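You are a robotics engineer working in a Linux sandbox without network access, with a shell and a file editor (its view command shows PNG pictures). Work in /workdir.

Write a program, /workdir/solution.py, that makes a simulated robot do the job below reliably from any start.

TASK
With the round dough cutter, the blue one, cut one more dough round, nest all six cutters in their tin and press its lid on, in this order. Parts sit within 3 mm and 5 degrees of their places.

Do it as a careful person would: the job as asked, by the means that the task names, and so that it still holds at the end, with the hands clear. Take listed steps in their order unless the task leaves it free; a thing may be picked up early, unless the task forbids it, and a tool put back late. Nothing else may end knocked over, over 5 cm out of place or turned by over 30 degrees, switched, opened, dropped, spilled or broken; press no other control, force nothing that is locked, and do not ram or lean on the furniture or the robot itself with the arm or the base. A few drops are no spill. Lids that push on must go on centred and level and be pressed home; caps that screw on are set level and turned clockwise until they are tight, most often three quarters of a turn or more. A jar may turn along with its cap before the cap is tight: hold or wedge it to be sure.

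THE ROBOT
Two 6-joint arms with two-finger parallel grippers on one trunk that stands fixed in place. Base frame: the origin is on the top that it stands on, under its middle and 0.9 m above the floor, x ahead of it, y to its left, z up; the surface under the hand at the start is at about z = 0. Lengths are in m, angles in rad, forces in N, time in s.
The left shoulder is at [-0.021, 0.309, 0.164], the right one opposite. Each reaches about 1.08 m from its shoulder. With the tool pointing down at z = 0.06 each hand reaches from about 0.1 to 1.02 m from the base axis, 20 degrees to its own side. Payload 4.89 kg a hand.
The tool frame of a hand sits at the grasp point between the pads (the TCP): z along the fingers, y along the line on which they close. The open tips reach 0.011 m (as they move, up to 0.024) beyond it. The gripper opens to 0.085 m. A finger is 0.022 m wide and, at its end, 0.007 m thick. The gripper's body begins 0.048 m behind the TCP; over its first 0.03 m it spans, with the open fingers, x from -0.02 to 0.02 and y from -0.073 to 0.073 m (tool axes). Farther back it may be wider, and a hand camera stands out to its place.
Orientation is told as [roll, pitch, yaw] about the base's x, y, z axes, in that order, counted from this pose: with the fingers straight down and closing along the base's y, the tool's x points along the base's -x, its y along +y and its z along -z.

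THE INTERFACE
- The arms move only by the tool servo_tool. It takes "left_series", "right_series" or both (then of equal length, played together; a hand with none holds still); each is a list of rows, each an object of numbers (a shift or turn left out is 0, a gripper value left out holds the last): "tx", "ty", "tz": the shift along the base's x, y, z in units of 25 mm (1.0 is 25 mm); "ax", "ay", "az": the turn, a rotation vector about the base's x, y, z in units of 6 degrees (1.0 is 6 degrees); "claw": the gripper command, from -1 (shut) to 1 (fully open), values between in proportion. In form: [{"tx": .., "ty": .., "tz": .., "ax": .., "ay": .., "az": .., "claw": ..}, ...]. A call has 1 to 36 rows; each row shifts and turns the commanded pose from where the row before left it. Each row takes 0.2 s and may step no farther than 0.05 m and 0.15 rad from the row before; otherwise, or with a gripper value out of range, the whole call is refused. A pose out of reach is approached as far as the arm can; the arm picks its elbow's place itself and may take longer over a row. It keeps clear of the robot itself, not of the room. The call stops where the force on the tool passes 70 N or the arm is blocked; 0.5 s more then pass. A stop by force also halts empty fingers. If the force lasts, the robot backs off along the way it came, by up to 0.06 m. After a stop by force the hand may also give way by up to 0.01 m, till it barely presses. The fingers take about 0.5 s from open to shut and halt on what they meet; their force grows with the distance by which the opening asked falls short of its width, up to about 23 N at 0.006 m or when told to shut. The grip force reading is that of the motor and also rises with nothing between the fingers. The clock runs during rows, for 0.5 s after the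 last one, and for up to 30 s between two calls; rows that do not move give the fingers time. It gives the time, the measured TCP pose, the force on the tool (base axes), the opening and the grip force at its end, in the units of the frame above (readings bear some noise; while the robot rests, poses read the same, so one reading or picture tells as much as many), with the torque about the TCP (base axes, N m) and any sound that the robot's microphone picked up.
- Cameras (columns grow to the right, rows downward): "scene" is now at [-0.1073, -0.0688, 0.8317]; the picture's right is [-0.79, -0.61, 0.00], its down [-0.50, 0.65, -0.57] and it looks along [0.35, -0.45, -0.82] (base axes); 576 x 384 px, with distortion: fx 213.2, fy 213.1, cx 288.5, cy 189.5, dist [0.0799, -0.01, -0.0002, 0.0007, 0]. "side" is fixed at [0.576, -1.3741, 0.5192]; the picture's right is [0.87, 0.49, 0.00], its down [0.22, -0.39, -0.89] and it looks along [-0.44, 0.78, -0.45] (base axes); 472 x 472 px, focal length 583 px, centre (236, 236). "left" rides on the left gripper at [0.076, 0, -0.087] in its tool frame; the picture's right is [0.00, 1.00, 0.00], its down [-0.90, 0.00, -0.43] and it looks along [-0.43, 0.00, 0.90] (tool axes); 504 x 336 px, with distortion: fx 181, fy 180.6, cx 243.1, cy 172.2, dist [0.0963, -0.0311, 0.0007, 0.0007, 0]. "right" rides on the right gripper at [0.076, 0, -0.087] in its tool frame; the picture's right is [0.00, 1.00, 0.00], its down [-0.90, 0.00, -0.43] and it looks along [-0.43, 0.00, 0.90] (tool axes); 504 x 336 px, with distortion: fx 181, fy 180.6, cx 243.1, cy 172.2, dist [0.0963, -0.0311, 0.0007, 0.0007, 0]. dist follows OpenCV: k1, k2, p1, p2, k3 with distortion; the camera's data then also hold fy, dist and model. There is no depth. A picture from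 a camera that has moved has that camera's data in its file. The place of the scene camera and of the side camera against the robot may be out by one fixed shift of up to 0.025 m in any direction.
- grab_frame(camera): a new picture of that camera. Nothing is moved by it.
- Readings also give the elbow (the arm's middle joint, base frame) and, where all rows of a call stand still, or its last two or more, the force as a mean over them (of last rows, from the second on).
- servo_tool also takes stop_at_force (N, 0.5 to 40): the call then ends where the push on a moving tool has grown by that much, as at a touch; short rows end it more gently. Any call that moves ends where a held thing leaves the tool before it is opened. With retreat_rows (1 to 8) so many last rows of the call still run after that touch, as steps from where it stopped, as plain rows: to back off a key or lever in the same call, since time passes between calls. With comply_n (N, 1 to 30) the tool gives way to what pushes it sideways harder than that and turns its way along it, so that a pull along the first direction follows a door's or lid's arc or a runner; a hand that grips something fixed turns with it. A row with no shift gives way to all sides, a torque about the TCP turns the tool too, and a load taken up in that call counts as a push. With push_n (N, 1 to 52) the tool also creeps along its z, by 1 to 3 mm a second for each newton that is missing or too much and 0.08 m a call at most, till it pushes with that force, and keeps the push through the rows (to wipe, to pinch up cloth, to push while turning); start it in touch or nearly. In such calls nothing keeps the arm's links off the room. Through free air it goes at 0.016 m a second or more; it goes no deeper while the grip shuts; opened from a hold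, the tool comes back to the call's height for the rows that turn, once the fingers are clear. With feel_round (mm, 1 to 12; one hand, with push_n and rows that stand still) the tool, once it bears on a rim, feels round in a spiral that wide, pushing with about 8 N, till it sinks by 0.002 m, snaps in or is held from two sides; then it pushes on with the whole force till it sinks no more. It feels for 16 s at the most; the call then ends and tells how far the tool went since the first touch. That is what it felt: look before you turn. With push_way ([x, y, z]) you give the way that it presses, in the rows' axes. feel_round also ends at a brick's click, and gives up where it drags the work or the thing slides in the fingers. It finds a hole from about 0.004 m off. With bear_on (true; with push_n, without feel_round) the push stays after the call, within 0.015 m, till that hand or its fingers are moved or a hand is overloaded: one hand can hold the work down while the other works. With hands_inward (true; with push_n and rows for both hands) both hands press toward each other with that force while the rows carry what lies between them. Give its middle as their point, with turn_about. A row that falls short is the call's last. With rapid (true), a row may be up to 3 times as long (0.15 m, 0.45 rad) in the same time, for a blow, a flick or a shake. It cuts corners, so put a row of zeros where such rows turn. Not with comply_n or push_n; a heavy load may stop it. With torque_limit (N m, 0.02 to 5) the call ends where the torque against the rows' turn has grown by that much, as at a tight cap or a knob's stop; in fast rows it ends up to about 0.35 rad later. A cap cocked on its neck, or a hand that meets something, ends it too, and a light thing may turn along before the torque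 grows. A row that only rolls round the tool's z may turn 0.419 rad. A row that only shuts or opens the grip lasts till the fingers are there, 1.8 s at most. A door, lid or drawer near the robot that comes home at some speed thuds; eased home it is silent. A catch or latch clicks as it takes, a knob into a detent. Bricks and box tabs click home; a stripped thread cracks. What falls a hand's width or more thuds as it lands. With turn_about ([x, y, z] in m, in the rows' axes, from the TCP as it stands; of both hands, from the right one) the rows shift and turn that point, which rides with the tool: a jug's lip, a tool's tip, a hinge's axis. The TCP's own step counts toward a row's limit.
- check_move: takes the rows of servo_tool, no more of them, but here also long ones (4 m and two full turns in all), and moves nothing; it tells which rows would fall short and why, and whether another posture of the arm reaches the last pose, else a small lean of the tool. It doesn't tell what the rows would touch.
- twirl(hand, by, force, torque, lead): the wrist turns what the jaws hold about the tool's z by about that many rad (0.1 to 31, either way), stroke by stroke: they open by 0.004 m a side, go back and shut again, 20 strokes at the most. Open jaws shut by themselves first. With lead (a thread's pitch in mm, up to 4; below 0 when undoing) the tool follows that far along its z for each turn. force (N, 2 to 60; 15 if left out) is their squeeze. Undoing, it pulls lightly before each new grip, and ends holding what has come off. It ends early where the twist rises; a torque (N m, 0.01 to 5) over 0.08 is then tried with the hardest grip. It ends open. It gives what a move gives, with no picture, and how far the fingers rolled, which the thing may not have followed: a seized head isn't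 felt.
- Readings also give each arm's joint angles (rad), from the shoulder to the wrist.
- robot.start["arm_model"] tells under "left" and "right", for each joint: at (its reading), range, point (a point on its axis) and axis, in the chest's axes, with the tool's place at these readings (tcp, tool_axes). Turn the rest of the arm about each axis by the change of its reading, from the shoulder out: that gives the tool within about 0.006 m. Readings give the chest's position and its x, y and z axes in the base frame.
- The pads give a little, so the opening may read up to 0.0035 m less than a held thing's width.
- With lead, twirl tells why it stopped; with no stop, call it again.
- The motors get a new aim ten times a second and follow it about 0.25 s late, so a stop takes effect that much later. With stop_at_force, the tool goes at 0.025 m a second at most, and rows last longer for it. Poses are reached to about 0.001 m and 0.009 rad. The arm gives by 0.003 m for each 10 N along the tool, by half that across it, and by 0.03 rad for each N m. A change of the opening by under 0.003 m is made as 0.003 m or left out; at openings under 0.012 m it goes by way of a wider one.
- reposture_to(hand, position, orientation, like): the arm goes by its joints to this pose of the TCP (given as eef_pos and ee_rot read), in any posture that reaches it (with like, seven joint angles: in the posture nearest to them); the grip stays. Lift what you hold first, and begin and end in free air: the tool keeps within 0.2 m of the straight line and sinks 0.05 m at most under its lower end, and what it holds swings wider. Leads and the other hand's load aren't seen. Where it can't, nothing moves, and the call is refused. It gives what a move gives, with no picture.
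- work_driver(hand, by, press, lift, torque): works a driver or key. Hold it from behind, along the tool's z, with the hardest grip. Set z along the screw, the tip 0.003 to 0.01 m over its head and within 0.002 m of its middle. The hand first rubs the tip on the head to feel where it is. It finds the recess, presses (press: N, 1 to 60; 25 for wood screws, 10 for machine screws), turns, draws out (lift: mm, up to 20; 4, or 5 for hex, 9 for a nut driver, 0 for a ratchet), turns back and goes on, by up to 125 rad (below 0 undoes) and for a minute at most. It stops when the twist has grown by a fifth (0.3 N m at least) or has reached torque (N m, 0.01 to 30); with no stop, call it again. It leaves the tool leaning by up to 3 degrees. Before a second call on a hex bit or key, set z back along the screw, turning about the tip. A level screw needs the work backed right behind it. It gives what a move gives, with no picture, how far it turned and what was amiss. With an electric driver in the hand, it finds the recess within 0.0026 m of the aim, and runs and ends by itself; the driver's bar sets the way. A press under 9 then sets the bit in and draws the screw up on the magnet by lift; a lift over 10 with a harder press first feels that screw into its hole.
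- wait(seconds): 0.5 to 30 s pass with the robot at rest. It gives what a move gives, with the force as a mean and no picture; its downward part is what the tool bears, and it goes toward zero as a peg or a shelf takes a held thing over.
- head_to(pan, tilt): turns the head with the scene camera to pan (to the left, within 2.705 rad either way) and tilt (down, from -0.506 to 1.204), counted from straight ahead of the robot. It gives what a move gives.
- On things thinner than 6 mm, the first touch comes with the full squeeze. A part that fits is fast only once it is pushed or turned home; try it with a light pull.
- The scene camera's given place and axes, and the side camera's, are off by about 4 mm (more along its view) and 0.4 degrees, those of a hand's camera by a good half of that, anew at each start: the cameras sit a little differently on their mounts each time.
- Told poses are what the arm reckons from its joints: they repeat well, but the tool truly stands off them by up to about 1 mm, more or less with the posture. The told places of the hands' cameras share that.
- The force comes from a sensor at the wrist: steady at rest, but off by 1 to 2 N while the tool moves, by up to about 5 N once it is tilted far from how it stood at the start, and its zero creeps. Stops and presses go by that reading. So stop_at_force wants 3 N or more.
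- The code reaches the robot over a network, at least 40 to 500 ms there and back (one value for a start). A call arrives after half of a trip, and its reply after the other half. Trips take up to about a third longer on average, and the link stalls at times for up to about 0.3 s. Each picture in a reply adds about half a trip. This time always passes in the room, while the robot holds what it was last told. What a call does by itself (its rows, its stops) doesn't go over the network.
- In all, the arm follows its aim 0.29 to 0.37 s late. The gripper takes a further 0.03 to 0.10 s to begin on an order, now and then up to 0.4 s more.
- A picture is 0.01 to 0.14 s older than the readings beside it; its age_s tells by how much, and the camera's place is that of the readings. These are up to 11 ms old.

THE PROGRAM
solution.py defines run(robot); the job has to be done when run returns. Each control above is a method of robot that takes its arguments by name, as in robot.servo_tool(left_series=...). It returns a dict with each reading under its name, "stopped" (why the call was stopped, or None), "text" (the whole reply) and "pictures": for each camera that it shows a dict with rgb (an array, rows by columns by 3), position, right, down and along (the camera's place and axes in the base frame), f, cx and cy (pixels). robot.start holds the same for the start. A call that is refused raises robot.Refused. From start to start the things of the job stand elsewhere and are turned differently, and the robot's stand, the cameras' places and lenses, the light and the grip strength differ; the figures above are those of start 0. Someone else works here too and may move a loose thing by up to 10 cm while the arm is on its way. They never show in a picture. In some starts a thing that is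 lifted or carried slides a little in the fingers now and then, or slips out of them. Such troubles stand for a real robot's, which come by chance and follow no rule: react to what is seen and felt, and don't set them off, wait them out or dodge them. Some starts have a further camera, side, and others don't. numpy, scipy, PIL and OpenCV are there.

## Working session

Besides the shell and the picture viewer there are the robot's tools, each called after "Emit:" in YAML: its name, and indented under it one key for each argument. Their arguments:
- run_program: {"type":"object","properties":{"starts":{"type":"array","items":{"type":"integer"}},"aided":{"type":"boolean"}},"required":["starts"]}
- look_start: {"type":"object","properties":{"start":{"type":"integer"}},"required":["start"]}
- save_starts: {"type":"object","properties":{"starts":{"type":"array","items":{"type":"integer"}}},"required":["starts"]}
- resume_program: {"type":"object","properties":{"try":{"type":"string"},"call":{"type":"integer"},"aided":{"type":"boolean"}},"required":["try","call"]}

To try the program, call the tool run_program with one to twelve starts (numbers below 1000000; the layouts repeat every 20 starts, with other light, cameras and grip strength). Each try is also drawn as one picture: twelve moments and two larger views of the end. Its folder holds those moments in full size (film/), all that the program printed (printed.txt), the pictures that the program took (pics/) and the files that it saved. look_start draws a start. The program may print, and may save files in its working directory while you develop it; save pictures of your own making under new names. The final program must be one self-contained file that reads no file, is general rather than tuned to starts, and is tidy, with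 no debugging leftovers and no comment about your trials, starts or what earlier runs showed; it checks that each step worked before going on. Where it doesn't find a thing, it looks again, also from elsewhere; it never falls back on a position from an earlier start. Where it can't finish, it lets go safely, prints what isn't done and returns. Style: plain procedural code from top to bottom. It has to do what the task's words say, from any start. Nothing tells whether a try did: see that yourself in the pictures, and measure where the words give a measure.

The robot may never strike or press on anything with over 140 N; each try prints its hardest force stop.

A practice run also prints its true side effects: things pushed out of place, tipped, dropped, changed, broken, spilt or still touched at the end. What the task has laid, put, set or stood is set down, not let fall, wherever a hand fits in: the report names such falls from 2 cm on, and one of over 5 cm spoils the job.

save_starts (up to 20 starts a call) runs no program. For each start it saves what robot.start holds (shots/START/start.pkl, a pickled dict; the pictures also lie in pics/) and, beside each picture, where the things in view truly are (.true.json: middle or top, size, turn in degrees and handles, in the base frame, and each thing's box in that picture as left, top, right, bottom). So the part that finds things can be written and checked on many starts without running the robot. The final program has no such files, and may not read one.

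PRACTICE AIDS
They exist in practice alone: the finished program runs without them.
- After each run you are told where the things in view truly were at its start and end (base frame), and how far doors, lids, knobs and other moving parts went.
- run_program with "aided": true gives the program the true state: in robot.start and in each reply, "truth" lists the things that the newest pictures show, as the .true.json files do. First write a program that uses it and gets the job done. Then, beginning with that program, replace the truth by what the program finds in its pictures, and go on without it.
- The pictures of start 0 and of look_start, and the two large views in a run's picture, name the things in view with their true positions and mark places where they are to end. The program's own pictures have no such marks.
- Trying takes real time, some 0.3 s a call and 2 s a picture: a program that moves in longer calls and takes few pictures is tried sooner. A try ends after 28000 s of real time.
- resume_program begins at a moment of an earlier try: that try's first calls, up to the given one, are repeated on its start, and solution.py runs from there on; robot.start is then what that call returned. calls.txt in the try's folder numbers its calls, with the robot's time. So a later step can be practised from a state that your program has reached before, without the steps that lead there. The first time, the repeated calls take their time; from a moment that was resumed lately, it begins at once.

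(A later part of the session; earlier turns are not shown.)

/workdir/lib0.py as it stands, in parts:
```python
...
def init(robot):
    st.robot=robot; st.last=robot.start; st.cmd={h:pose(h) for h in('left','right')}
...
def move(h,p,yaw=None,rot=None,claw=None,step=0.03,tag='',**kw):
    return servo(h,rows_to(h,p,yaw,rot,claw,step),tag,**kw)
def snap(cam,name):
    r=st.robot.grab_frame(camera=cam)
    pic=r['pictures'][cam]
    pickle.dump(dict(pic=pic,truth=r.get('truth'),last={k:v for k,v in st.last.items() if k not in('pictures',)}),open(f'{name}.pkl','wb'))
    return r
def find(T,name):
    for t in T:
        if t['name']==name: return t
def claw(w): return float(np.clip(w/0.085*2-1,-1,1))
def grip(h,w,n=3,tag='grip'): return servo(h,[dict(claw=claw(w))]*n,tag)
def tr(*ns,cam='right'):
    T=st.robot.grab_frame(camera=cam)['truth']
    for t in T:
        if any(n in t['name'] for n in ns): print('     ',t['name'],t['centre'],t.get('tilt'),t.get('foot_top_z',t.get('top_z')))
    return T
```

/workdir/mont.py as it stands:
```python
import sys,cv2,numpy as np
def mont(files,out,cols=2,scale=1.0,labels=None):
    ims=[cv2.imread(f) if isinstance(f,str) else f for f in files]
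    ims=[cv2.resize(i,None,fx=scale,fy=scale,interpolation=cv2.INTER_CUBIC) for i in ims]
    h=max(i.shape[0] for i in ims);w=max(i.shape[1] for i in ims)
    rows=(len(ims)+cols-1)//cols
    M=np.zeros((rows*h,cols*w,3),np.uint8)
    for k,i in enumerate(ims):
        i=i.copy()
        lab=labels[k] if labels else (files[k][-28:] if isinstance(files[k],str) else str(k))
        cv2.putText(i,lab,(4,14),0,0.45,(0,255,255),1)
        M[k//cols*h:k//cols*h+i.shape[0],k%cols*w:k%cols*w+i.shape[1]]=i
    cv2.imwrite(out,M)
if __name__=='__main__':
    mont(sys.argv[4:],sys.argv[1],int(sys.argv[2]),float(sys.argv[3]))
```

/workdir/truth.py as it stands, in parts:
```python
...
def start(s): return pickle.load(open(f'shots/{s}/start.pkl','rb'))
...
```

Emit:
resume_program:
  try: "runs/007_start1"
  call: 8
  aided: true

```text
start 1: the program ran to its end; ended at 25 s after 15 calls; force stops 0; side effects: cutter is still touched; picture: runs/008_start1/film.png
truly, at the start (base frame, m): round dough cutter middle [0.301, -0.232, 0.025], turned -94.0 degrees; dough sheet middle [0.389, -0.266, 0.004]; cutter tin middle [0.182, -0.681, 0.022], turned -94.0 degrees; giant dough cutter middle [0.025, -0.779, 0.017], turned 158.0 degrees; wide dough cutter middle [0.162, -0.815, 0.017], turned -90.0 degrees; large dough cutter middle [0.277, -0.885, 0.017], turned -29.0 degrees; small dough cutter middle [0.298, -0.722, 0.017], turned -145.0 degrees; tiny dough cutter middle [0.348, -0.653, 0.017], turned 91.0 degrees; cutter tin lid middle [0.055, -0.974, 0.019], turned 114.0 degrees; serving plate middle [0.45, -0.83, 0.01], turned -90.0 degrees; mug middle [0.51, -0.985, 0.048], turned -150.0 degrees; silicone baking mat middle [0.45, -0.25, 0.0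], its own corners [[0.199, 0.1, 0.0], [0.198, -0.6, 0.0], [0.701, -0.6, 0.0], [0.702, 0.1, 0.0]], 99% lying open; kitchen scale middle [0.32, -1.07, 0.009], turned -90.0 degrees; oil dish middle [0.79, 0.04, 0.023], turned -90.0 degrees; measuring jug middle [0.64, -0.815, 0.073], turned -120.0 degrees; kitchen scale tare button middle [0.234, -1.125, 0.019], slid to -0.0 (shut 0.0, open 0.002)
truly, at the end (base frame, m): round dough cutter middle [0.301, -0.15, 0.055], turned -95.0 degrees; dough sheet middle [0.391, -0.262, 0.005]; cutter tin middle [0.182, -0.681, 0.022], turned -94.0 degrees; giant dough cutter middle [0.025, -0.779, 0.017], turned 158.0 degrees; wide dough cutter middle [0.162, -0.815, 0.017], turned -90.0 degrees; large dough cutter middle [0.277, -0.885, 0.017], turned -29.0 degrees; small dough cutter middle [0.298, -0.722, 0.017], turned -145.0 degrees; tiny dough cutter middle [0.348, -0.653, 0.017], turned 91.0 degrees; cutter tin lid middle [0.055, -0.974, 0.019], turned 114.0 degrees; dough round middle [0.276, -0.302, 0.005]; dough scrap middle [0.255, -0.344, 0.004]; dough round middle [0.286, -0.363, 0.005]; silicone baking mat middle [0.451, -0.25, 0.0], its own corners [[0.199, 0.098, 0.0], [0.198, -0.598, 0.0], [0.701, -0.6, 0.0], [0.702, 0.1, 0.0]], 99% lying open; rolling pin middle [0.43, 0.19, 0.028], turned 2.0 degrees; artificial mandarin plant middle [0.568, -0.518, 0.119], turned -40.0 degrees
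truly, parts that move: kitchen scale tare button slides from 0 (shut) to 2 (open) mm: -0 at the start, -0 to -0 on the way, -0 at the end
 t 14.7 cmd [0.301, -0.2441, 0.1041] p [0.3007, -0.2438, 0.1043] r [0.003, -0.136, 1.569] F [0.6, -0.3, 0.4] w 0.0 g 34.6 
      round dough cutter [0.301, -0.232, 0.017] 1 [0.0, 0.035]
      dough sheet [0.391, -0.265, 0.005] None 0.018
      round dough cutter [0.301, -0.232, 0.017] 1 [0.0, 0.035]
      dough sheet [0.391, -0.265, 0.005] None 0.018
 t 17.6 cmd [0.301, -0.2343, 0.0348] p [0.3022, -0.234, 0.0417] r [-0.002, -0.178, 1.576] F [-2.9, -5.0, 23.1] w 0.0 g 34.5 
      round dough cutter [0.301, -0.232, 0.017] 0 [0.0, 0.034]
      dough sheet [0.391, -0.265, 0.005] None 0.018
      round dough cutter [0.301, -0.232, 0.017] 0 [0.0, 0.034]
      dough sheet [0.391, -0.265, 0.005] None 0.018
 t 19.5 cmd [0.301, -0.232, 0.043] p [0.3012, -0.2303, 0.0326] r [-0.017, -0.822, -1.56] F [1.1, 4.9, -17.1] w 0.06 g 43.0 
      round dough cutter [0.302, -0.231, 0.019] 0 [0.002, 0.036]
      dough sheet [0.391, -0.265, 0.005] None 0.019
 t 19.5 cmd [0.301, -0.2343, 0.0348] p [0.3025, -0.2342, 0.0426] r [-0.003, -0.189, 1.578] F [0.4, -5.4, 22.4] w 0.0 g 34.2 
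 t 20.8 cmd [0.301, -0.232, 0.051] p [0.3009, -0.2295, 0.0372] r [-0.019, -0.825, -1.559] F [5.8, 6.1, -29.0] w 0.06 g 42.4 
      round dough cutter [0.301, -0.231, 0.023] 0 [0.006, 0.04]
      dough sheet [0.391, -0.265, 0.005] None 0.023
 t 20.8 cmd [0.301, -0.2343, 0.0348] p [0.3031, -0.2339, 0.0452] r [-0.005, -0.197, 1.578] F [-3.4, -7.6, 33.0] w 0.0 g 35.0 
      round dough cutter [0.301, -0.23, 0.025] 0 [0.008, 0.042]
      dough sheet [0.391, -0.265, 0.005] None 0.025
      round dough cutter [0.302, -0.23, 0.025] 1 [0.008, 0.042]
      dough sheet [0.391, -0.265, 0.005] None 0.025
 t 23.1 cmd [0.301, -0.2469, 0.1239] p [0.301, -0.2465, 0.1237] r [0.003, -0.139, 1.569] F [0.1, -0.1, -0.1] w 0.0 g 34.2 
 t 24.4 cmd [0.301, -0.15, 0.07] p [0.3009, -0.1499, 0.0694] r [-0.007, -0.787, -1.566] F [2.5, -0.6, -2.1] w 0.06 g 42.1 
      round dough cutter [0.301, -0.15, 0.055] 2 [0.037, 0.074]
      dough sheet [0.391, -0.262, 0.005] None 0.018
```

```bash
cd /workdir; P=runs/008_start1/pics; ls $P/*.png; python3 - <<'E'
import cv2,glob
from mont import mont
P='runs/008_start1/pics/'
fs=sorted(glob.glob(P+'*.png'))
ims=[];lab=[]
for f in fs:
    if '000_' in f: continue
    i=cv2.imread(f)
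    if 'side' in f: i=cv2.resize(i[140:320,10:280],None,fx=504/270,fy=504/270,interpolation=cv2.INTER_CUBIC)
    ims.append(i);lab.append(f[-14:])
mont(ims,'v/a.png',3,1.3,lab)
E
```

```text
runs/008_start1/pics/010_right.png
runs/008_start1/pics/013_right.png
runs/008_start1/pics/014_side.png
runs/008_start1/pics/017_right.png
runs/008_start1/pics/018_side.png
runs/008_start1/pics/020_right.png
runs/008_start1/pics/022_right.png
runs/008_start1/pics/023_side.png
runs/008_start1/pics/024_left.png
runs/008_start1/pics/028_right.png
```

View /workdir/v/a.png

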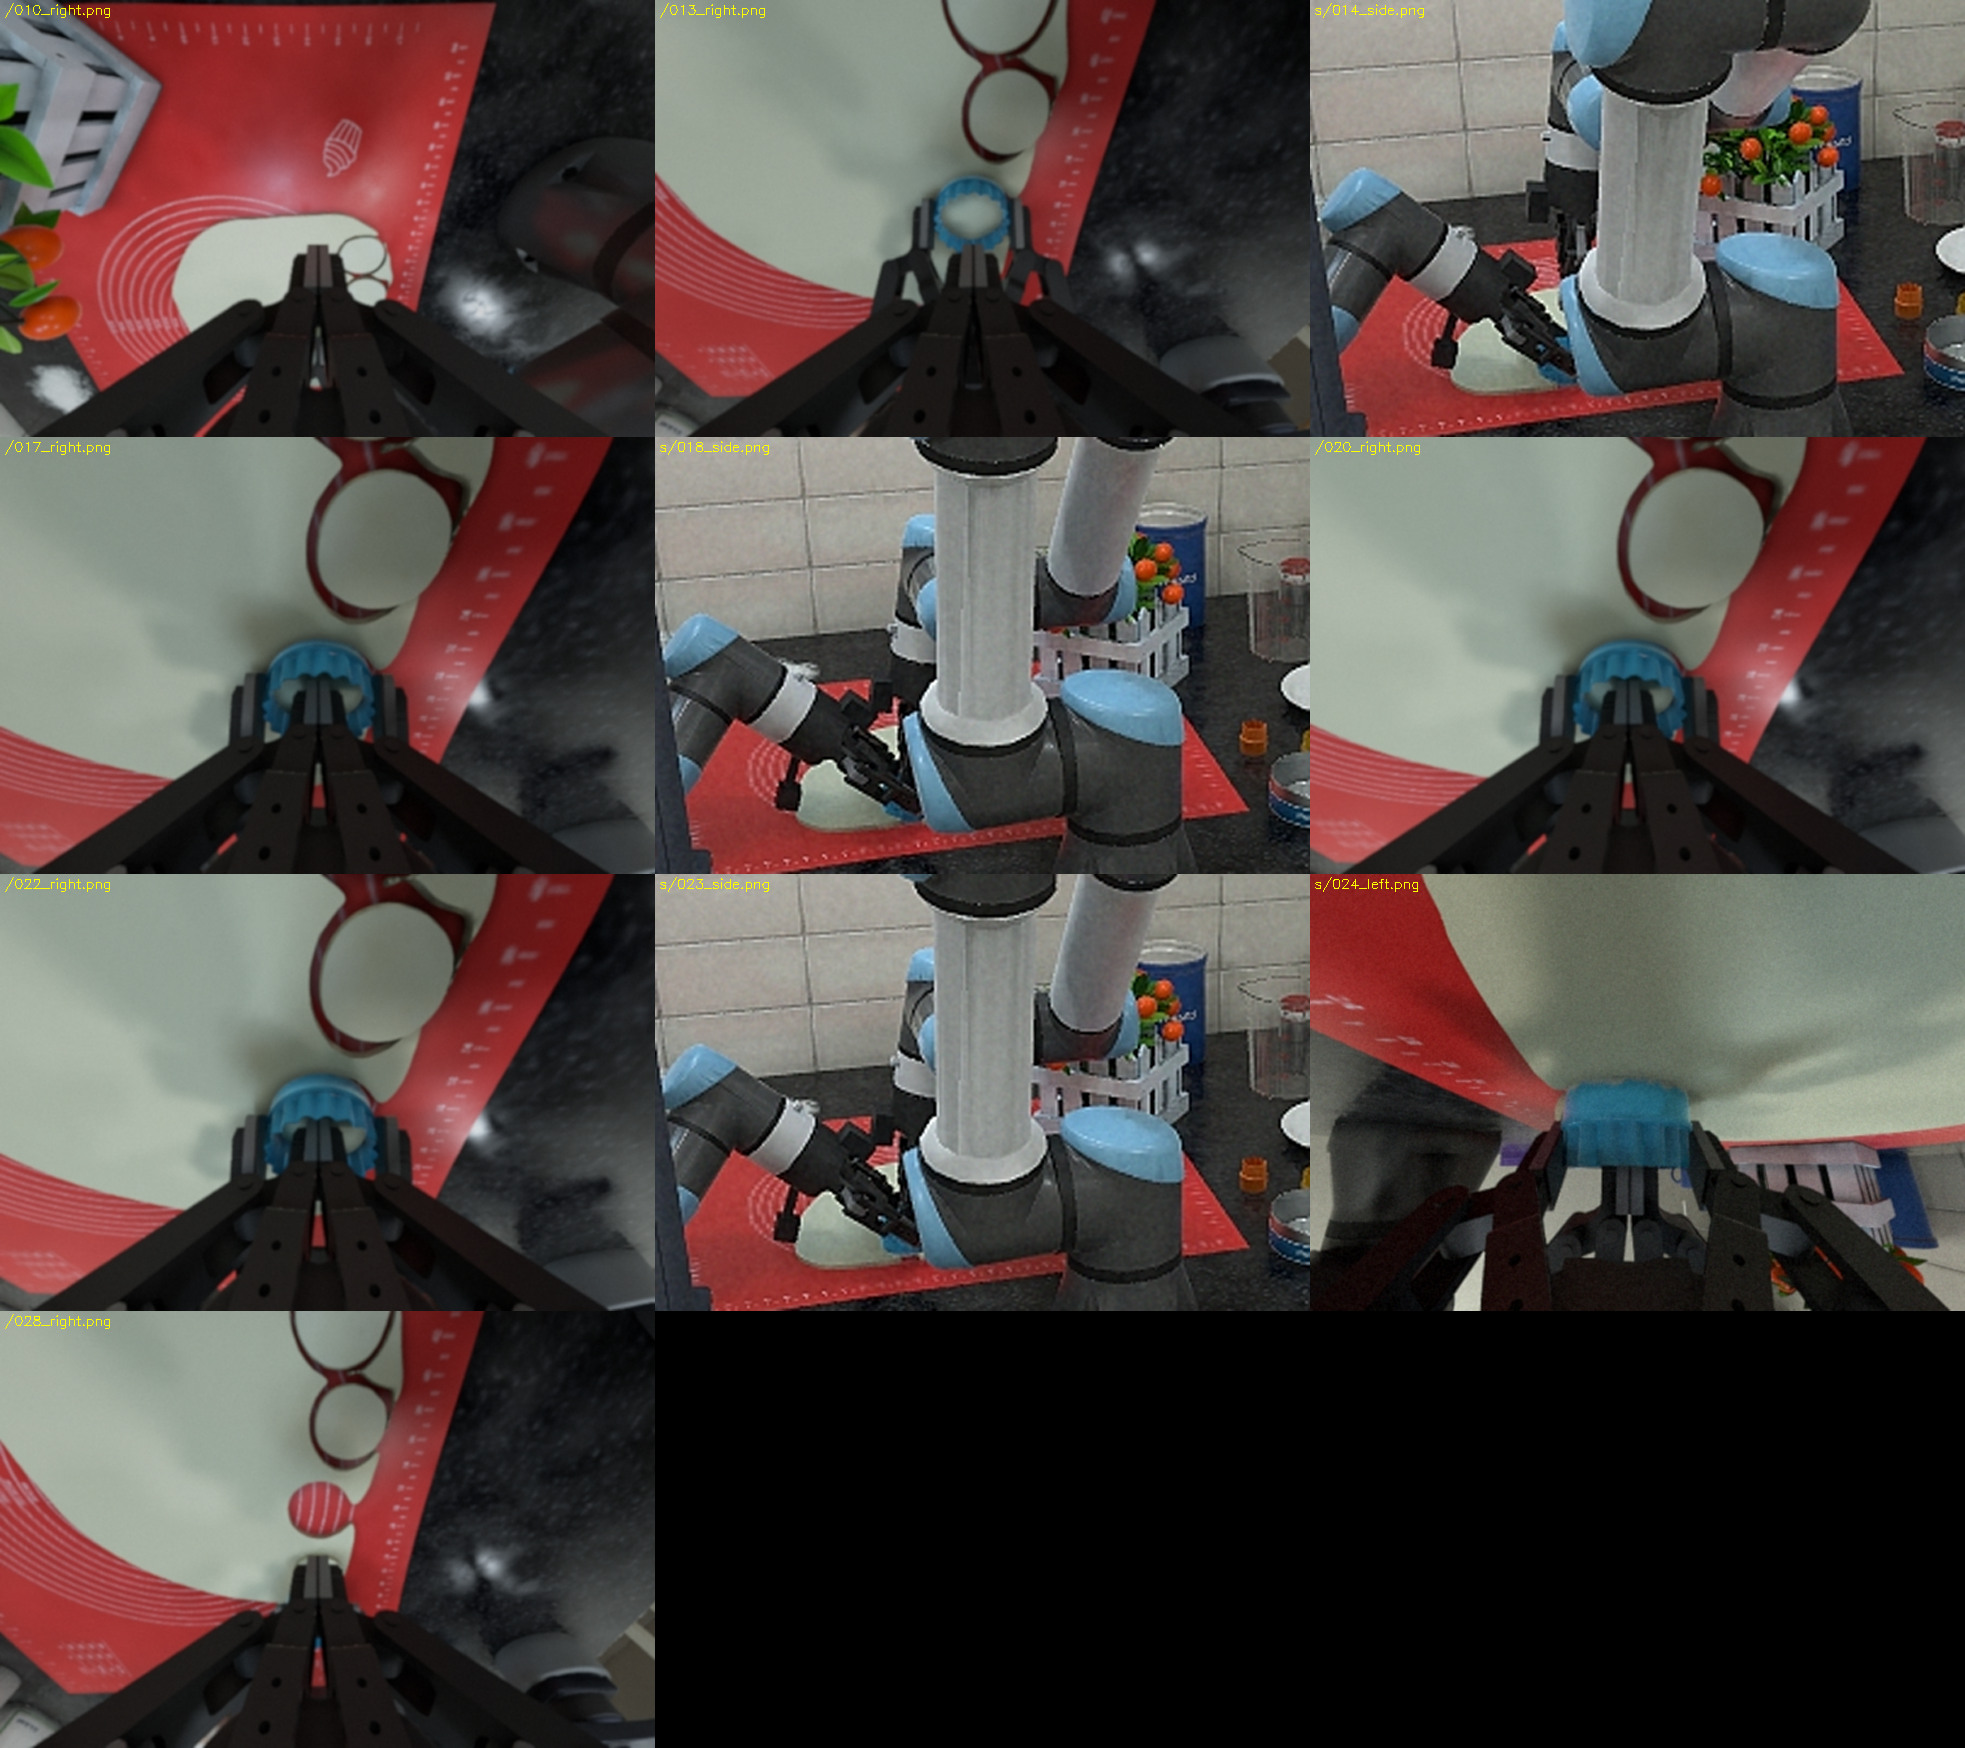

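```bash
cd /workdir; cat lib0.py > solution.py; cat >> solution.py <<'E'
def run(robot):
    init(robot)
    T=robot.start['truth']; R='right'
    cam=robot.start['pictures']['side']
    a=cam['along']; yaw0=math.atan2(a[1],a[0])-math.pi/2
    p=cam['position']+a*0.42; p[2]-=0.07
    move(R,p,yaw0,claw=-1,step=0.045); snap('side','p0')
    move(R,p,yaw0-math.pi/2); snap('side','p1')
    grip(R,0.085); snap('side','p2')
    yaw=-0.8
    def C(n): return np.array(find(snap(R,'tmp')['truth'],n+' dough cutter')['centre'])
    for n,d in (('large',0.079),('small',0.047),('tiny',0.033)):
        c=np.array(find(T,n+' dough cutter')['centre'])
        move(R,[c[0],c[1],0.08],yaw,claw=claw(min(0.085,d+0.016)),step=0.045)
        move(R,[c[0],c[1],0.040]); grip(R,0,3,n+' outer top'); grip(R,min(0.085,d+0.016),2)
        move(R,[c[0],c[1],0.026]); grip(R,0,3,n+' outer low'); grip(R,min(0.085,d+0.016),2)
        move(R,[c[0],c[1],0.08]); 
        if n!='tiny':
            grip(R,0.0 if n=='small' else 0.04,2)
            move(R,[c[0],c[1],0.042]); grip(R,0.085,4,n+' inner'); 
            move(R,[c[0],c[1],0.07]); tr(n)
            move(R,[c[0],c[1],0.042]); grip(R,0.0 if n=='small' else 0.04,3)
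            move(R,[c[0],c[1],0.08]); tr(n)
    c=np.array(find(T,'wide dough cutter')['centre'])
    move(R,[c[0],c[1],0.08],yaw,claw=claw(0.055),step=0.045)
    move(R,[c[0],c[1],0.036]); grip(R,0.085,4,'wide inner'); 
    move(R,[c[0],c[1],0.07]); tr('wide')
    move(R,[c[0],c[1],0.036]); grip(R,0.055,3)
    move(R,[c[0],c[1],0.08]); tr('wide')
    c=C('giant'); u=np.array([-math.sin(yaw),math.cos(yaw),0]); q=c+u*0.054
    move(R,[q[0],q[1],0.08],yaw,claw=claw(0.016),step=0.045)
    move(R,[q[0],q[1],0.048]); grip(R,0,3,'giant pinch'); tr('giant')
    move(R,[q[0],q[1],0.10]); tr('giant')
    move(R,[q[0],q[1],0.061]); tr('giant'); grip(R,0.02,2); tr('giant')
E
```

```text
(no output)
```

Emit:
run_program:
  starts: [0]
  aided: true

```text
start 0: the program ran to its end; ended at 80 s after 68 calls; force stops 1, the hardest at 70 N; side effects: none; picture: runs/009_start0/film.png
truly, at the start (base frame, m): round dough cutter middle [0.302, -0.232, 0.025], turned -83.0 degrees; dough sheet middle [0.389, -0.266, 0.004]; cutter tin middle [0.181, -0.687, 0.022], turned -93.0 degrees; giant dough cutter middle [0.03, -0.761, 0.017], turned 172.0 degrees; wide dough cutter middle [0.162, -0.815, 0.017], turned -90.0 degrees; large dough cutter middle [0.213, -0.921, 0.017], turned 175.0 degrees; small dough cutter middle [0.324, -0.638, 0.017], turned -102.0 degrees; tiny dough cutter middle [0.306, -0.715, 0.017], turned -78.0 degrees; cutter tin lid middle [0.059, -0.973, 0.019], turned 19.0 degrees; serving plate middle [0.45, -0.83, 0.01], turned -90.0 degrees; mug middle [0.51, -0.985, 0.048], turned -150.0 degrees; silicone baking mat middle [0.45, -0.25, 0.0], its own corners [[0.199, 0.1, 0.0], [0.198, -0.6, 0.0], [0.701, -0.6, 0.0],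 [0.702, 0.1, 0.0]], 99% lying open; rolling pin middle [0.43, 0.19, 0.028], turned 2.0 degrees; kitchen scale middle [0.32, -1.07, 0.009], turned -90.0 degrees; measuring jug middle [0.64, -0.815, 0.073], turned -120.0 degrees; kettle lid middle [0.715, -1.017, 0.215], turned to -0.0 degrees (shut 0.0, open 82.0)
truly, at the end (base frame, m): round dough cutter middle [0.302, -0.232, 0.025], turned -83.0 degrees; dough sheet middle [0.389, -0.266, 0.004]; cutter tin middle [0.181, -0.687, 0.022], turned -93.0 degrees; giant dough cutter middle [0.034, -0.757, 0.017], turned 172.0 degrees; wide dough cutter middle [0.162, -0.811, 0.017], turned -91.0 degrees; large dough cutter middle [0.204, -0.938, 0.017], turned 169.0 degrees; small dough cutter middle [0.346, -0.61, 0.023], turned -29.0 degrees; tiny dough cutter middle [0.315, -0.806, 0.017], turned -79.0 degrees; cutter tin lid middle [0.059, -0.973, 0.019], turned 19.0 degrees; silicone baking mat middle [0.45, -0.25, 0.0], its own corners [[0.199, 0.1, 0.0], [0.198, -0.6, 0.0], [0.701, -0.6, 0.0], [0.702, 0.1, 0.0]], 99% lying open; rolling pin middle [0.43, 0.19, 0.028], turned 2.0 degrees; serving plate middle [0.45, -0.83, 0.01], turned -90.0 degrees; dough round middle [0.284, -0.364, 0.005]; dough scrap middle [0.252, -0.345, 0.004]; kitchen scale middle [0.32, -1.07, 0.009], turned -90.0 degrees; oil dish middle [0.79, 0.04, 0.023], turned -90.0 degrees
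truly, parts that move: kettle lid turns from 0 (shut) to 82 (open) degrees: -0 at the start, -0 to -0 on the way, -0 at the end; kitchen scale tare button slides from 0 (shut) to 2 (open) mm: -0 at the start, -0 to -0 on the way, -0 at the end; kettle switch turns from 0 (shut) to 14 (open) degrees: -0 at the start, -0 to -0 on the way, -0 at the end
dest at 70 N
wide inner t 67.7 cmd [0.162, -0.815, 0.036] p [0.161, -0.8132, 0.0351] r [-0.009, 0.003, -0.803] F [-0.2, -0.8, 3.1] w 0.0867 g 0.0 
      >> stops so far: 1, the hardest at 70 N
 t 68.8 cmd [0.162, -0.815, 0.07] p [0.1611, -0.8134, 0.0681] r [-0.004, 0.004, -0.803] F [0.3, 0.0, 0.3] w 0.0851 g 0.1 
      >> stops so far: 1, the hardest at 70 N
      wide dough cutter [0.162, -0.811, 0.017] 0 [0.0, 0.034]
 t 70.0 cmd [0.162, -0.815, 0.036] p [0.1616, -0.8135, 0.0438] r [0.005, 0.0, -0.801] F [-2.1, 6.3, 28.0] w 0.0861 g 0.8 
      >> stops so far: 1, the hardest at 70 N
grip t 71.5 cmd [0.162, -0.815, 0.036] p [0.161, -0.8144, 0.0462] r [0.002, -0.001, -0.798] F [0.5, 4.8, 31.7] w 0.0813 g 19.6 
      >> stops so far: 1, the hardest at 70 N
 t 72.5 cmd [0.1614, -0.813, 0.0773] p [0.1614, -0.813, 0.0773] r [-0.006, 0.005, -0.798] F [-0.1, -1.1, 0.1] w 0.0557 g 0.1 stopped in row 2 (right hand): the held thing left the tool; the commanded pose is now the measured one
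      >> stops so far: 1, the hardest at 70 N
      >> stopped in row 2 (right hand): the held thing left the tool; the commanded pose is now the measured one
      wide dough cutter [0.162, -0.811, 0.017] 0 [0.0, 0.034]
 t 73.9 cmd [0.0687, -0.7234, 0.08] p [0.0694, -0.7235, 0.0798] r [0.003, -0.005, -0.796] F [-0.5, -1.5, 1.1] w 0.0163 g 0.1 
      >> stops so far: 1, the hardest at 70 N
 t 75.0 cmd [0.0687, -0.7234, 0.048] p [0.0691, -0.7231, 0.048] r [0.003, 0.0, -0.798] F [0.0, -0.7, 1.1] w 0.0163 g 0.0 
      >> stops so far: 1, the hardest at 70 N
giant pinch t 76.5 cmd [0.0687, -0.7234, 0.048] p [0.0691, -0.7231, 0.048] r [0.005, 0.0, -0.798] F [0.2, -0.7, 1.1] w 0.0032 g 18.8 
      >> stops so far: 1, the hardest at 70 N
      giant dough cutter [0.032, -0.758, 0.017] 0 [0.0, 0.034]
 t 77.7 cmd [0.0687, -0.7234, 0.1] p [0.0691, -0.723, 0.1001] r [0.003, 0.0, -0.796] F [-0.4, -1.2, -0.2] w 0.0032 g 18.9 
      >> stops so far: 1, the hardest at 70 N
      giant dough cutter [0.032, -0.758, 0.069] 0 [0.052, 0.086]
 t 78.9 cmd [0.0687, -0.7234, 0.061] p [0.069, -0.7231, 0.0611] r [0.003, 0.0, -0.798] F [-0.4, -1.2, 0.7] w 0.0032 g 19.3 
      >> stops so far: 1, the hardest at 70 N
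      giant dough cutter [0.032, -0.758, 0.03] 0 [0.013, 0.047]
grip t 80.3 cmd [0.0687, -0.7234, 0.061] p [0.069, -0.7232, 0.0609] r [0.003, 0.0, -0.798] F [-0.3, -1.3, 1.1] w 0.02 g 0.1 
      >> stops so far: 1, the hardest at 70 N
      giant dough cutter [0.034, -0.757, 0.017] 0 [0.0, 0.034]
```

```bash
cd /workdir; grep -v 'stops so far' runs/009_start0/printed.txt | cut -c1-230 | head -72; python3 - <<'E'
import pickle,cv2,numpy as np
from scipy.spatial.transform import Rotation as Rot
from mont import mont
ims=[]
for n in ('p0','p1','p2'):
    d=pickle.load(open(f'runs/009_start0/{n}.pkl','rb')); pic=d['pic']; L=d['last']
    R=Rot.from_euler('xyz',L['right_ee_rot']).as_matrix()@np.diag([-1,1,-1.]); p=np.array(L['right_eef_pos'])
    u=R[:,0] if n=='p0' else R[:,1]
    s=0.0004; X,Z=np.meshgrid(np.arange(-0.12,0.12,s),np.arange(-0.22,0.04,s))
    P=p+X[...,None]*u+Z[...,None]*R[:,2]-pic['position']
    z=P@pic['along']; mx=P@pic['right']/z*pic['f']+pic['cx']; my=P@pic['down']/z*pic['f']+pic['cy']
    im=cv2.remap(pic['rgb'][...,::-1].copy(),mx.astype('f4'),my.astype('f4'),cv2.INTER_CUBIC)
    im=(255*(im/255.)**0.55).astype('u1')
    for k in range(-12,12,2): cv2.line(im,(int((k*.01+.12)/s),0),(int((k*.01+.12)/s),2000),(0,0,255) if k==0 else (0,160,0),1)
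    for k in range(-22,4,2): cv2.line(im,(0,int((k*.01+.22)/s)),(2000,int((k*.01+.22)/s)),(0,0,255) if k==0 else (0,160,0),1)
    ims.append(im)
mont(ims,'v/a.png',3,1)
E
```

```text
 t 1.7 cmd [0.3907, -1.0479, 0.2604] p [0.391, -1.0484, 0.2599] r [0.0, -0.001, 0.517] F [-0.7, -0.8, 0.2] w 0.0 g 17.4 
 t 5.3 cmd [0.3907, -1.0479, 0.2604] p [0.3908, -1.048, 0.2604] r [-0.002, -0.002, -1.056] F [0.6, -1.1, 0.5] w 0.0 g 17.0 
grip t 7.3 cmd [0.3907, -1.0479, 0.2604] p [0.3908, -1.048, 0.2603] r [0.0, -0.002, -1.054] F [0.7, -0.9, 0.3] w 0.0851 g 0.2 
 t 9.4 cmd [0.213, -0.921, 0.08] p [0.2128, -0.921, 0.08] r [0.002, -0.005, -0.803] F [-0.3, -0.1, 1.1] w 0.0851 g 0.1 
 t 10.5 cmd [0.213, -0.921, 0.04] p [0.213, -0.9209, 0.0401] r [0.002, -0.002, -0.804] F [0.5, -0.3, 0.7] w 0.0851 g 0.1 
large outer top t 12.0 cmd [0.213, -0.921, 0.04] p [0.213, -0.9209, 0.04] r [0.002, -0.002, -0.804] F [0.4, -0.2, 0.9] w 0.0739 g 23.0 
grip t 13.3 cmd [0.213, -0.921, 0.04] p [0.213, -0.9209, 0.04] r [0.002, -0.002, -0.804] F [0.4, -0.4, 0.7] w 0.0851 g 0.1 
 t 14.2 cmd [0.213, -0.921, 0.026] p [0.213, -0.921, 0.026] r [0.002, -0.002, -0.804] F [0.1, -0.4, 1.5] w 0.0851 g 0.0 
large outer low t 15.7 cmd [0.213, -0.921, 0.026] p [0.213, -0.9209, 0.0262] r [0.002, -0.002, -0.804] F [0.1, -0.6, 1.6] w 0.0784 g 22.7 
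grip t 17.0 cmd [0.213, -0.921, 0.026] p [0.213, -0.9209, 0.0261] r [0.002, -0.002, -0.804] F [0.4, -0.2, 1.3] w 0.0851 g 0.0 
 t 18.1 cmd [0.213, -0.921, 0.08] p [0.2132, -0.9213, 0.0801] r [0.002, -0.002, -0.803] F [0.8, -0.5, 0.2] w 0.0851 g 0.0 
grip t 19.4 cmd [0.213, -0.921, 0.08] p [0.2133, -0.9213, 0.0801] r [0.002, -0.002, -0.803] F [0.7, -0.7, 0.3] w 0.04 g 0.1 
 t 20.5 cmd [0.213, -0.921, 0.042] p [0.2133, -0.9216, 0.0423] r [0.002, -0.002, -0.803] F [0.4, -0.7, 1.2] w 0.04 g 0.1 
large inner t 22.4 cmd [0.213, -0.921, 0.042] p [0.2134, -0.9213, 0.0436] r [-0.004, 0.0, -0.805] F [-0.1, 0.3, 4.6] w 0.0861 g 1.2 
 t 23.3 cmd [0.213, -0.921, 0.07] p [0.2132, -0.9215, 0.07] r [0.002, -0.002, -0.802] F [0.6, -0.8, 0.4] w 0.0848 g 0.0 
      large dough cutter [0.209, -0.93, 0.017] 0 [0.0, 0.034]
 t 24.3 cmd [0.213, -0.921, 0.042] p [0.2127, -0.9221, 0.0439] r [-0.005, -0.001, -0.805] F [-1.7, -0.6, 6.1] w 0.0856 g 2.0 
grip t 25.7 cmd [0.2131, -0.9221, 0.0414] p [0.2131, -0.9221, 0.0414] r [0.002, 0.002, -0.803] F [0.5, -0.6, 1.0] w 0.0397 g 0.0 stopped in row 3 (right hand): the held thing left the tool; the commanded pose is now the measured o
      >> stopped in row 3 (right hand): the held thing left the tool; the commanded pose is now the measured one
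 t 26.8 cmd [0.213, -0.921, 0.08] p [0.2126, -0.9208, 0.08] r [0.003, 0.002, -0.803] F [-0.6, -1.1, 0.4] w 0.0397 g 0.0 
      large dough cutter [0.204, -0.938, 0.017] 0 [0.0, 0.034]
 t 29.1 cmd [0.324, -0.638, 0.08] p [0.3236, -0.6379, 0.0795] r [0.002, 0.002, -0.803] F [-0.3, -0.9, 0.7] w 0.0627 g 0.1 
 t 30.2 cmd [0.324, -0.638, 0.04] p [0.3244, -0.6381, 0.0398] r [-0.002, 0.002, -0.803] F [-0.2, -0.6, 1.4] w 0.0627 g 0.1 
small outer top t 31.7 cmd [0.324, -0.638, 0.04] p [0.3245, -0.6381, 0.0402] r [0.0, 0.0, -0.803] F [-0.6, -0.8, 1.8] w 0.0424 g 23.1 
grip t 33.0 cmd [0.324, -0.638, 0.04] p [0.3244, -0.6381, 0.0402] r [0.0, 0.002, -0.803] F [-0.3, -0.7, 1.7] w 0.0637 g 0.1 
 t 33.9 cmd [0.324, -0.638, 0.026] p [0.3245, -0.6382, 0.0266] r [0.0, 0.0, -0.803] F [0.0, -1.5, 0.8] w 0.0637 g 0.0 
small outer low t 35.6 cmd [0.324, -0.638, 0.026] p [0.3246, -0.6381, 0.0266] r [0.0, 0.0, -0.803] F [0.0, -1.1, 1.1] w 0.0461 g 22.9 
grip t 36.9 cmd [0.324, -0.638, 0.026] p [0.3245, -0.6382, 0.0265] r [0.0, 0.0, -0.803] F [0.1, -1.2, 0.8] w 0.0632 g 0.1 
 t 38.0 cmd [0.324, -0.638, 0.08] p [0.3241, -0.6377, 0.0802] r [0.0, 0.0, -0.803] F [0.2, -0.4, 0.7] w 0.0632 g 0.0 
grip t 39.5 cmd [0.324, -0.638, 0.08] p [0.3242, -0.6377, 0.08] r [0.0, 0.0, -0.803] F [0.3, -0.5, 0.8] w 0.0 g 18.3 
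 t 40.6 cmd [0.324, -0.638, 0.042] p [0.3243, -0.6381, 0.0423] r [0.0, 0.002, -0.803] F [0.0, -0.7, 1.2] w 0.0 g 18.2 
small inner t 42.6 cmd [0.3248, -0.6387, 0.0539] p [0.3248, -0.6387, 0.0539] r [0.002, -0.005, -0.803] F [1.9, -2.0, 11.1] w 0.0477 g 2.8 stopped in row 1 (right hand): the force on the tool passed its limit at 70 N (the readings 
      >> stopped in row 1 (right hand): the force on the tool passed its limit at 70 N (the readings are from after the stop); the commanded pose is now the measured one
 t 44.2 cmd [0.324, -0.638, 0.07] p [0.3231, -0.6362, 0.0683] r [0.004, 0.002, -0.803] F [0.1, -0.7, 0.6] w 0.0432 g 0.0 
      small dough cutter [0.323, -0.637, 0.017] 0 [0.0, 0.034]
 t 45.2 cmd [0.324, -0.638, 0.042] p [0.323, -0.6362, 0.0405] r [0.004, 0.004, -0.803] F [0.4, -1.5, 0.3] w 0.0432 g 0.2 
grip t 46.7 cmd [0.324, -0.638, 0.042] p [0.323, -0.6361, 0.0404] r [0.004, 0.002, -0.803] F [0.4, -1.5, 0.5] w 0.0424 g 23.0 
 t 47.8 cmd [0.324, -0.638, 0.08] p [0.323, -0.6361, 0.0777] r [0.004, 0.002, -0.803] F [-0.3, -0.9, 0.7] w 0.0424 g 22.6 
      small dough cutter [0.323, -0.637, 0.055] 0 [0.038, 0.072]
 t 48.9 cmd [0.306, -0.715, 0.08] p [0.3052, -0.7133, 0.0781] r [0.0, 0.007, -0.803] F [-0.2, -1.0, 0.7] w 0.0496 g 0.1 
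 t 50.0 cmd [0.306, -0.715, 0.04] p [0.3054, -0.7135, 0.0379] r [-0.001, 0.005, -0.801] F [0.0, -1.1, 0.6] w 0.0496 g 0.1 
tiny outer top t 51.7 cmd [0.306, -0.715, 0.04] p [0.3054, -0.7135, 0.0378] r [-0.001, 0.005, -0.801] F [0.0, -0.9, 0.7] w 0.0 g 16.0 
grip t 53.4 cmd [0.306, -0.715, 0.04] p [0.3054, -0.7135, 0.0378] r [-0.002, 0.005, -0.803] F [-0.2, -0.9, 0.8] w 0.0493 g 0.2 
 t 54.3 cmd [0.306, -0.715, 0.026] p [0.3053, -0.7138, 0.024] r [-0.004, 0.005, -0.803] F [0.1, -0.3, 0.5] w 0.0488 g 0.1 
tiny outer low t 56.0 cmd [0.306, -0.715, 0.026] p [0.3053, -0.7137, 0.0241] r [-0.004, 0.005, -0.803] F [0.8, -0.8, 0.4] w 0.0 g 18.2 
grip t 57.5 cmd [0.306, -0.715, 0.026] p [0.3052, -0.7138, 0.0244] r [-0.004, 0.005, -0.803] F [0.2, -0.5, -0.5] w 0.0496 g 0.0 
 t 58.6 cmd [0.306, -0.715, 0.08] p [0.3051, -0.7135, 0.0781] r [-0.004, 0.004, -0.803] F [-0.5, -1.0, 0.5] w 0.0496 g 0.1 
 t 60.3 cmd [0.162, -0.815, 0.08] p [0.161, -0.8132, 0.0779] r [-0.002, 0.004, -0.803] F [1.1, -1.0, 0.8] w 0.0557 g 0.1 
 t 61.4 cmd [0.162, -0.815, 0.036] p [0.161, -0.8129, 0.0341] r [-0.004, 0.005, -0.803] F [0.1, -0.2, 0.9] w 0.0557 g 0.0 
wide inner t 67.7 cmd [0.162, -0.815, 0.036] p [0.161, -0.8132, 0.0351] r [-0.009, 0.003, -0.803] F [-0.2, -0.8, 3.1] w 0.0867 g 0.0 
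 t 68.8 cmd [0.162, -0.815, 0.07] p [0.1611, -0.8134, 0.0681] r [-0.004, 0.004, -0.803] F [0.3, 0.0, 0.3] w 0.0851 g 0.1 
      wide dough cutter [0.162, -0.811, 0.017] 0 [0.0, 0.034]
 t 70.0 cmd [0.162, -0.815, 0.036] p [0.1616, -0.8135, 0.0438] r [0.005, 0.0, -0.801] F [-2.1, 6.3, 28.0] w 0.0861 g 0.8 
grip t 71.5 cmd [0.162, -0.815, 0.036] p [0.161, -0.8144, 0.0462] r [0.002, -0.001, -0.798] F [0.5, 4.8, 31.7] w 0.0813 g 19.6 
 t 72.5 cmd [0.1614, -0.813, 0.0773] p [0.1614, -0.813, 0.0773] r [-0.006, 0.005, -0.798] F [-0.1, -1.1, 0.1] w 0.0557 g 0.1 stopped in row 2 (right hand): the held thing left the tool; the commanded pose is now the measured one
      >> stopped in row 2 (right hand): the held thing left the tool; the commanded pose is now the measured one
      wide dough cutter [0.162, -0.811, 0.017] 0 [0.0, 0.034]
 t 73.9 cmd [0.0687, -0.7234, 0.08] p [0.0694, -0.7235, 0.0798] r [0.003, -0.005, -0.796] F [-0.5, -1.5, 1.1] w 0.0163 g 0.1 
 t 75.0 cmd [0.0687, -0.7234, 0.048] p [0.0691, -0.7231, 0.048] r [0.003, 0.0, -0.798] F [0.0, -0.7, 1.1] w 0.0163 g 0.0 
giant pinch t 76.5 cmd [0.0687, -0.7234, 0.048] p [0.0691, -0.7231, 0.048] r [0.005, 0.0, -0.798] F [0.2, -0.7, 1.1] w 0.0032 g 18.8 
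      giant dough cutter [0.032, -0.758, 0.017] 0 [0.0, 0.034]
 t 77.7 cmd [0.0687, -0.7234, 0.1] p [0.0691, -0.723, 0.1001] r [0.003, 0.0, -0.796] F [-0.4, -1.2, -0.2] w 0.0032 g 18.9 
      giant dough cutter [0.032, -0.758, 0.069] 0 [0.052, 0.086]
 t 78.9 cmd [0.0687, -0.7234, 0.061] p [0.069, -0.7231, 0.0611] r [0.003, 0.0, -0.798] F [-0.4, -1.2, 0.7] w 0.0032 g 19.3 
      giant dough cutter [0.032, -0.758, 0.03] 0 [0.013, 0.047]
grip t 80.3 cmd [0.0687, -0.7234, 0.061] p [0.069, -0.7232, 0.0609] r [0.003, 0.0, -0.798] F [-0.3, -1.3, 1.1] w 0.02 g 0.1 
      giant dough cutter [0.034, -0.757, 0.017] 0 [0.0, 0.034]
```

View /workdir/v/a.png

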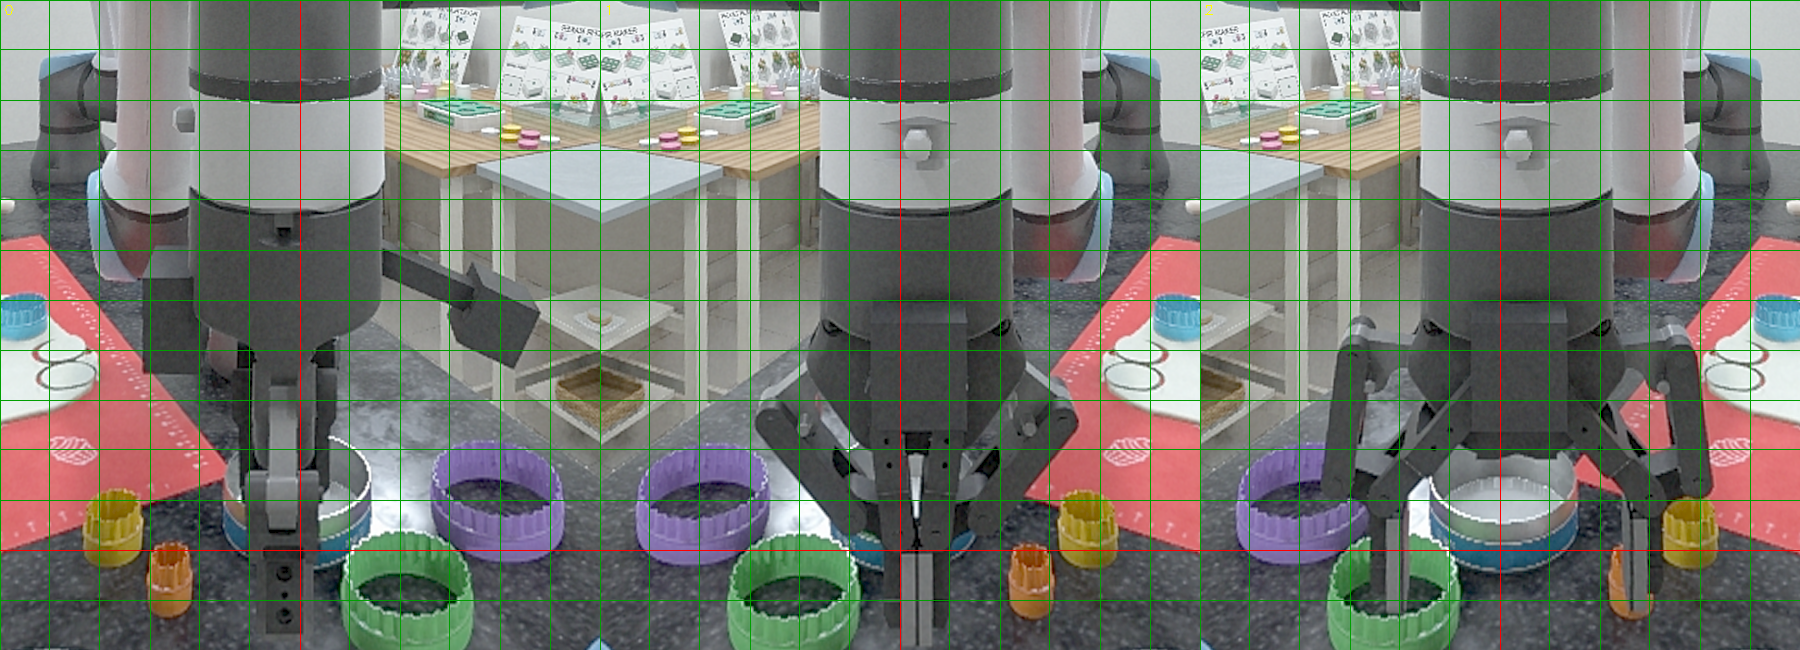

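```bash
cd /workdir; python3 - <<'E'
import json,cv2,numpy as np,itertools
from scipy.spatial.transform import Rotation as Rot
P='runs/008_start1/pics/'
out=[]
for n,poses in (('014',[([0.3003,-0.232,0.0331],[-0.011,-0.792,-1.564]),([0.3007,-0.2438,0.1043],[0.003,-0.136,1.569])]),('018',[([0.3003,-0.232,0.0325],[-0.011,-0.792,-1.564]),([0.3022,-0.234,0.0417],[-0.002,-0.178,1.576])])):
    c=json.load(open(P+n+'_side.json')); im=cv2.imread(P+n+'_side.png'); k=6
    im=cv2.resize((255*(im/255.)**0.6).astype('u1'),None,fx=k,fy=k,interpolation=cv2.INTER_CUBIC)
    def pr(p):
        d=np.array(p)-c['position']; z=d@c['along']; return (int(k*(d@c['right']/z*c['f']+c['cx'])),int(k*(d@c['down']/z*c['f']+c['cy'])))
    for p,r in poses:
        R=Rot.from_euler('xyz',r).as_matrix()@np.diag([-1,1,-1.])
        for lo,hi,col in (([-0.057,-0.017,-0.121],[-0.036,0.017,-0.083],(0,0,255)),([0.065,-0.015,-0.122],[0.1,0.015,-0.085],(0,255,0)),([0,0,-0.2],[0,0,0.024],(0,255,255))):
            V=list(itertools.product(*zip(lo,hi)))
            for a in V:
                for b in V:
                    if sum(x!=y for x,y in zip(a,b))==1: cv2.line(im,pr(p+R@a),pr(p+R@b),col,1)
    out.append(im[170*k:310*k,20*k:170*k])
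print(c)
cv2.imwrite('v/a.png',np.hstack(out))
E
```

```text
{'position': [-1.2986, -0.0814, 0.8175], 'right': [-0.2892, -0.9573, 0.0], 'down': [-0.3685, 0.1113, -0.9229], 'along': [0.8835, -0.2669, -0.3849], 'f': 648.4, 'cx': 236.0, 'cy': 236.0, 'age_s': 0.129}
```

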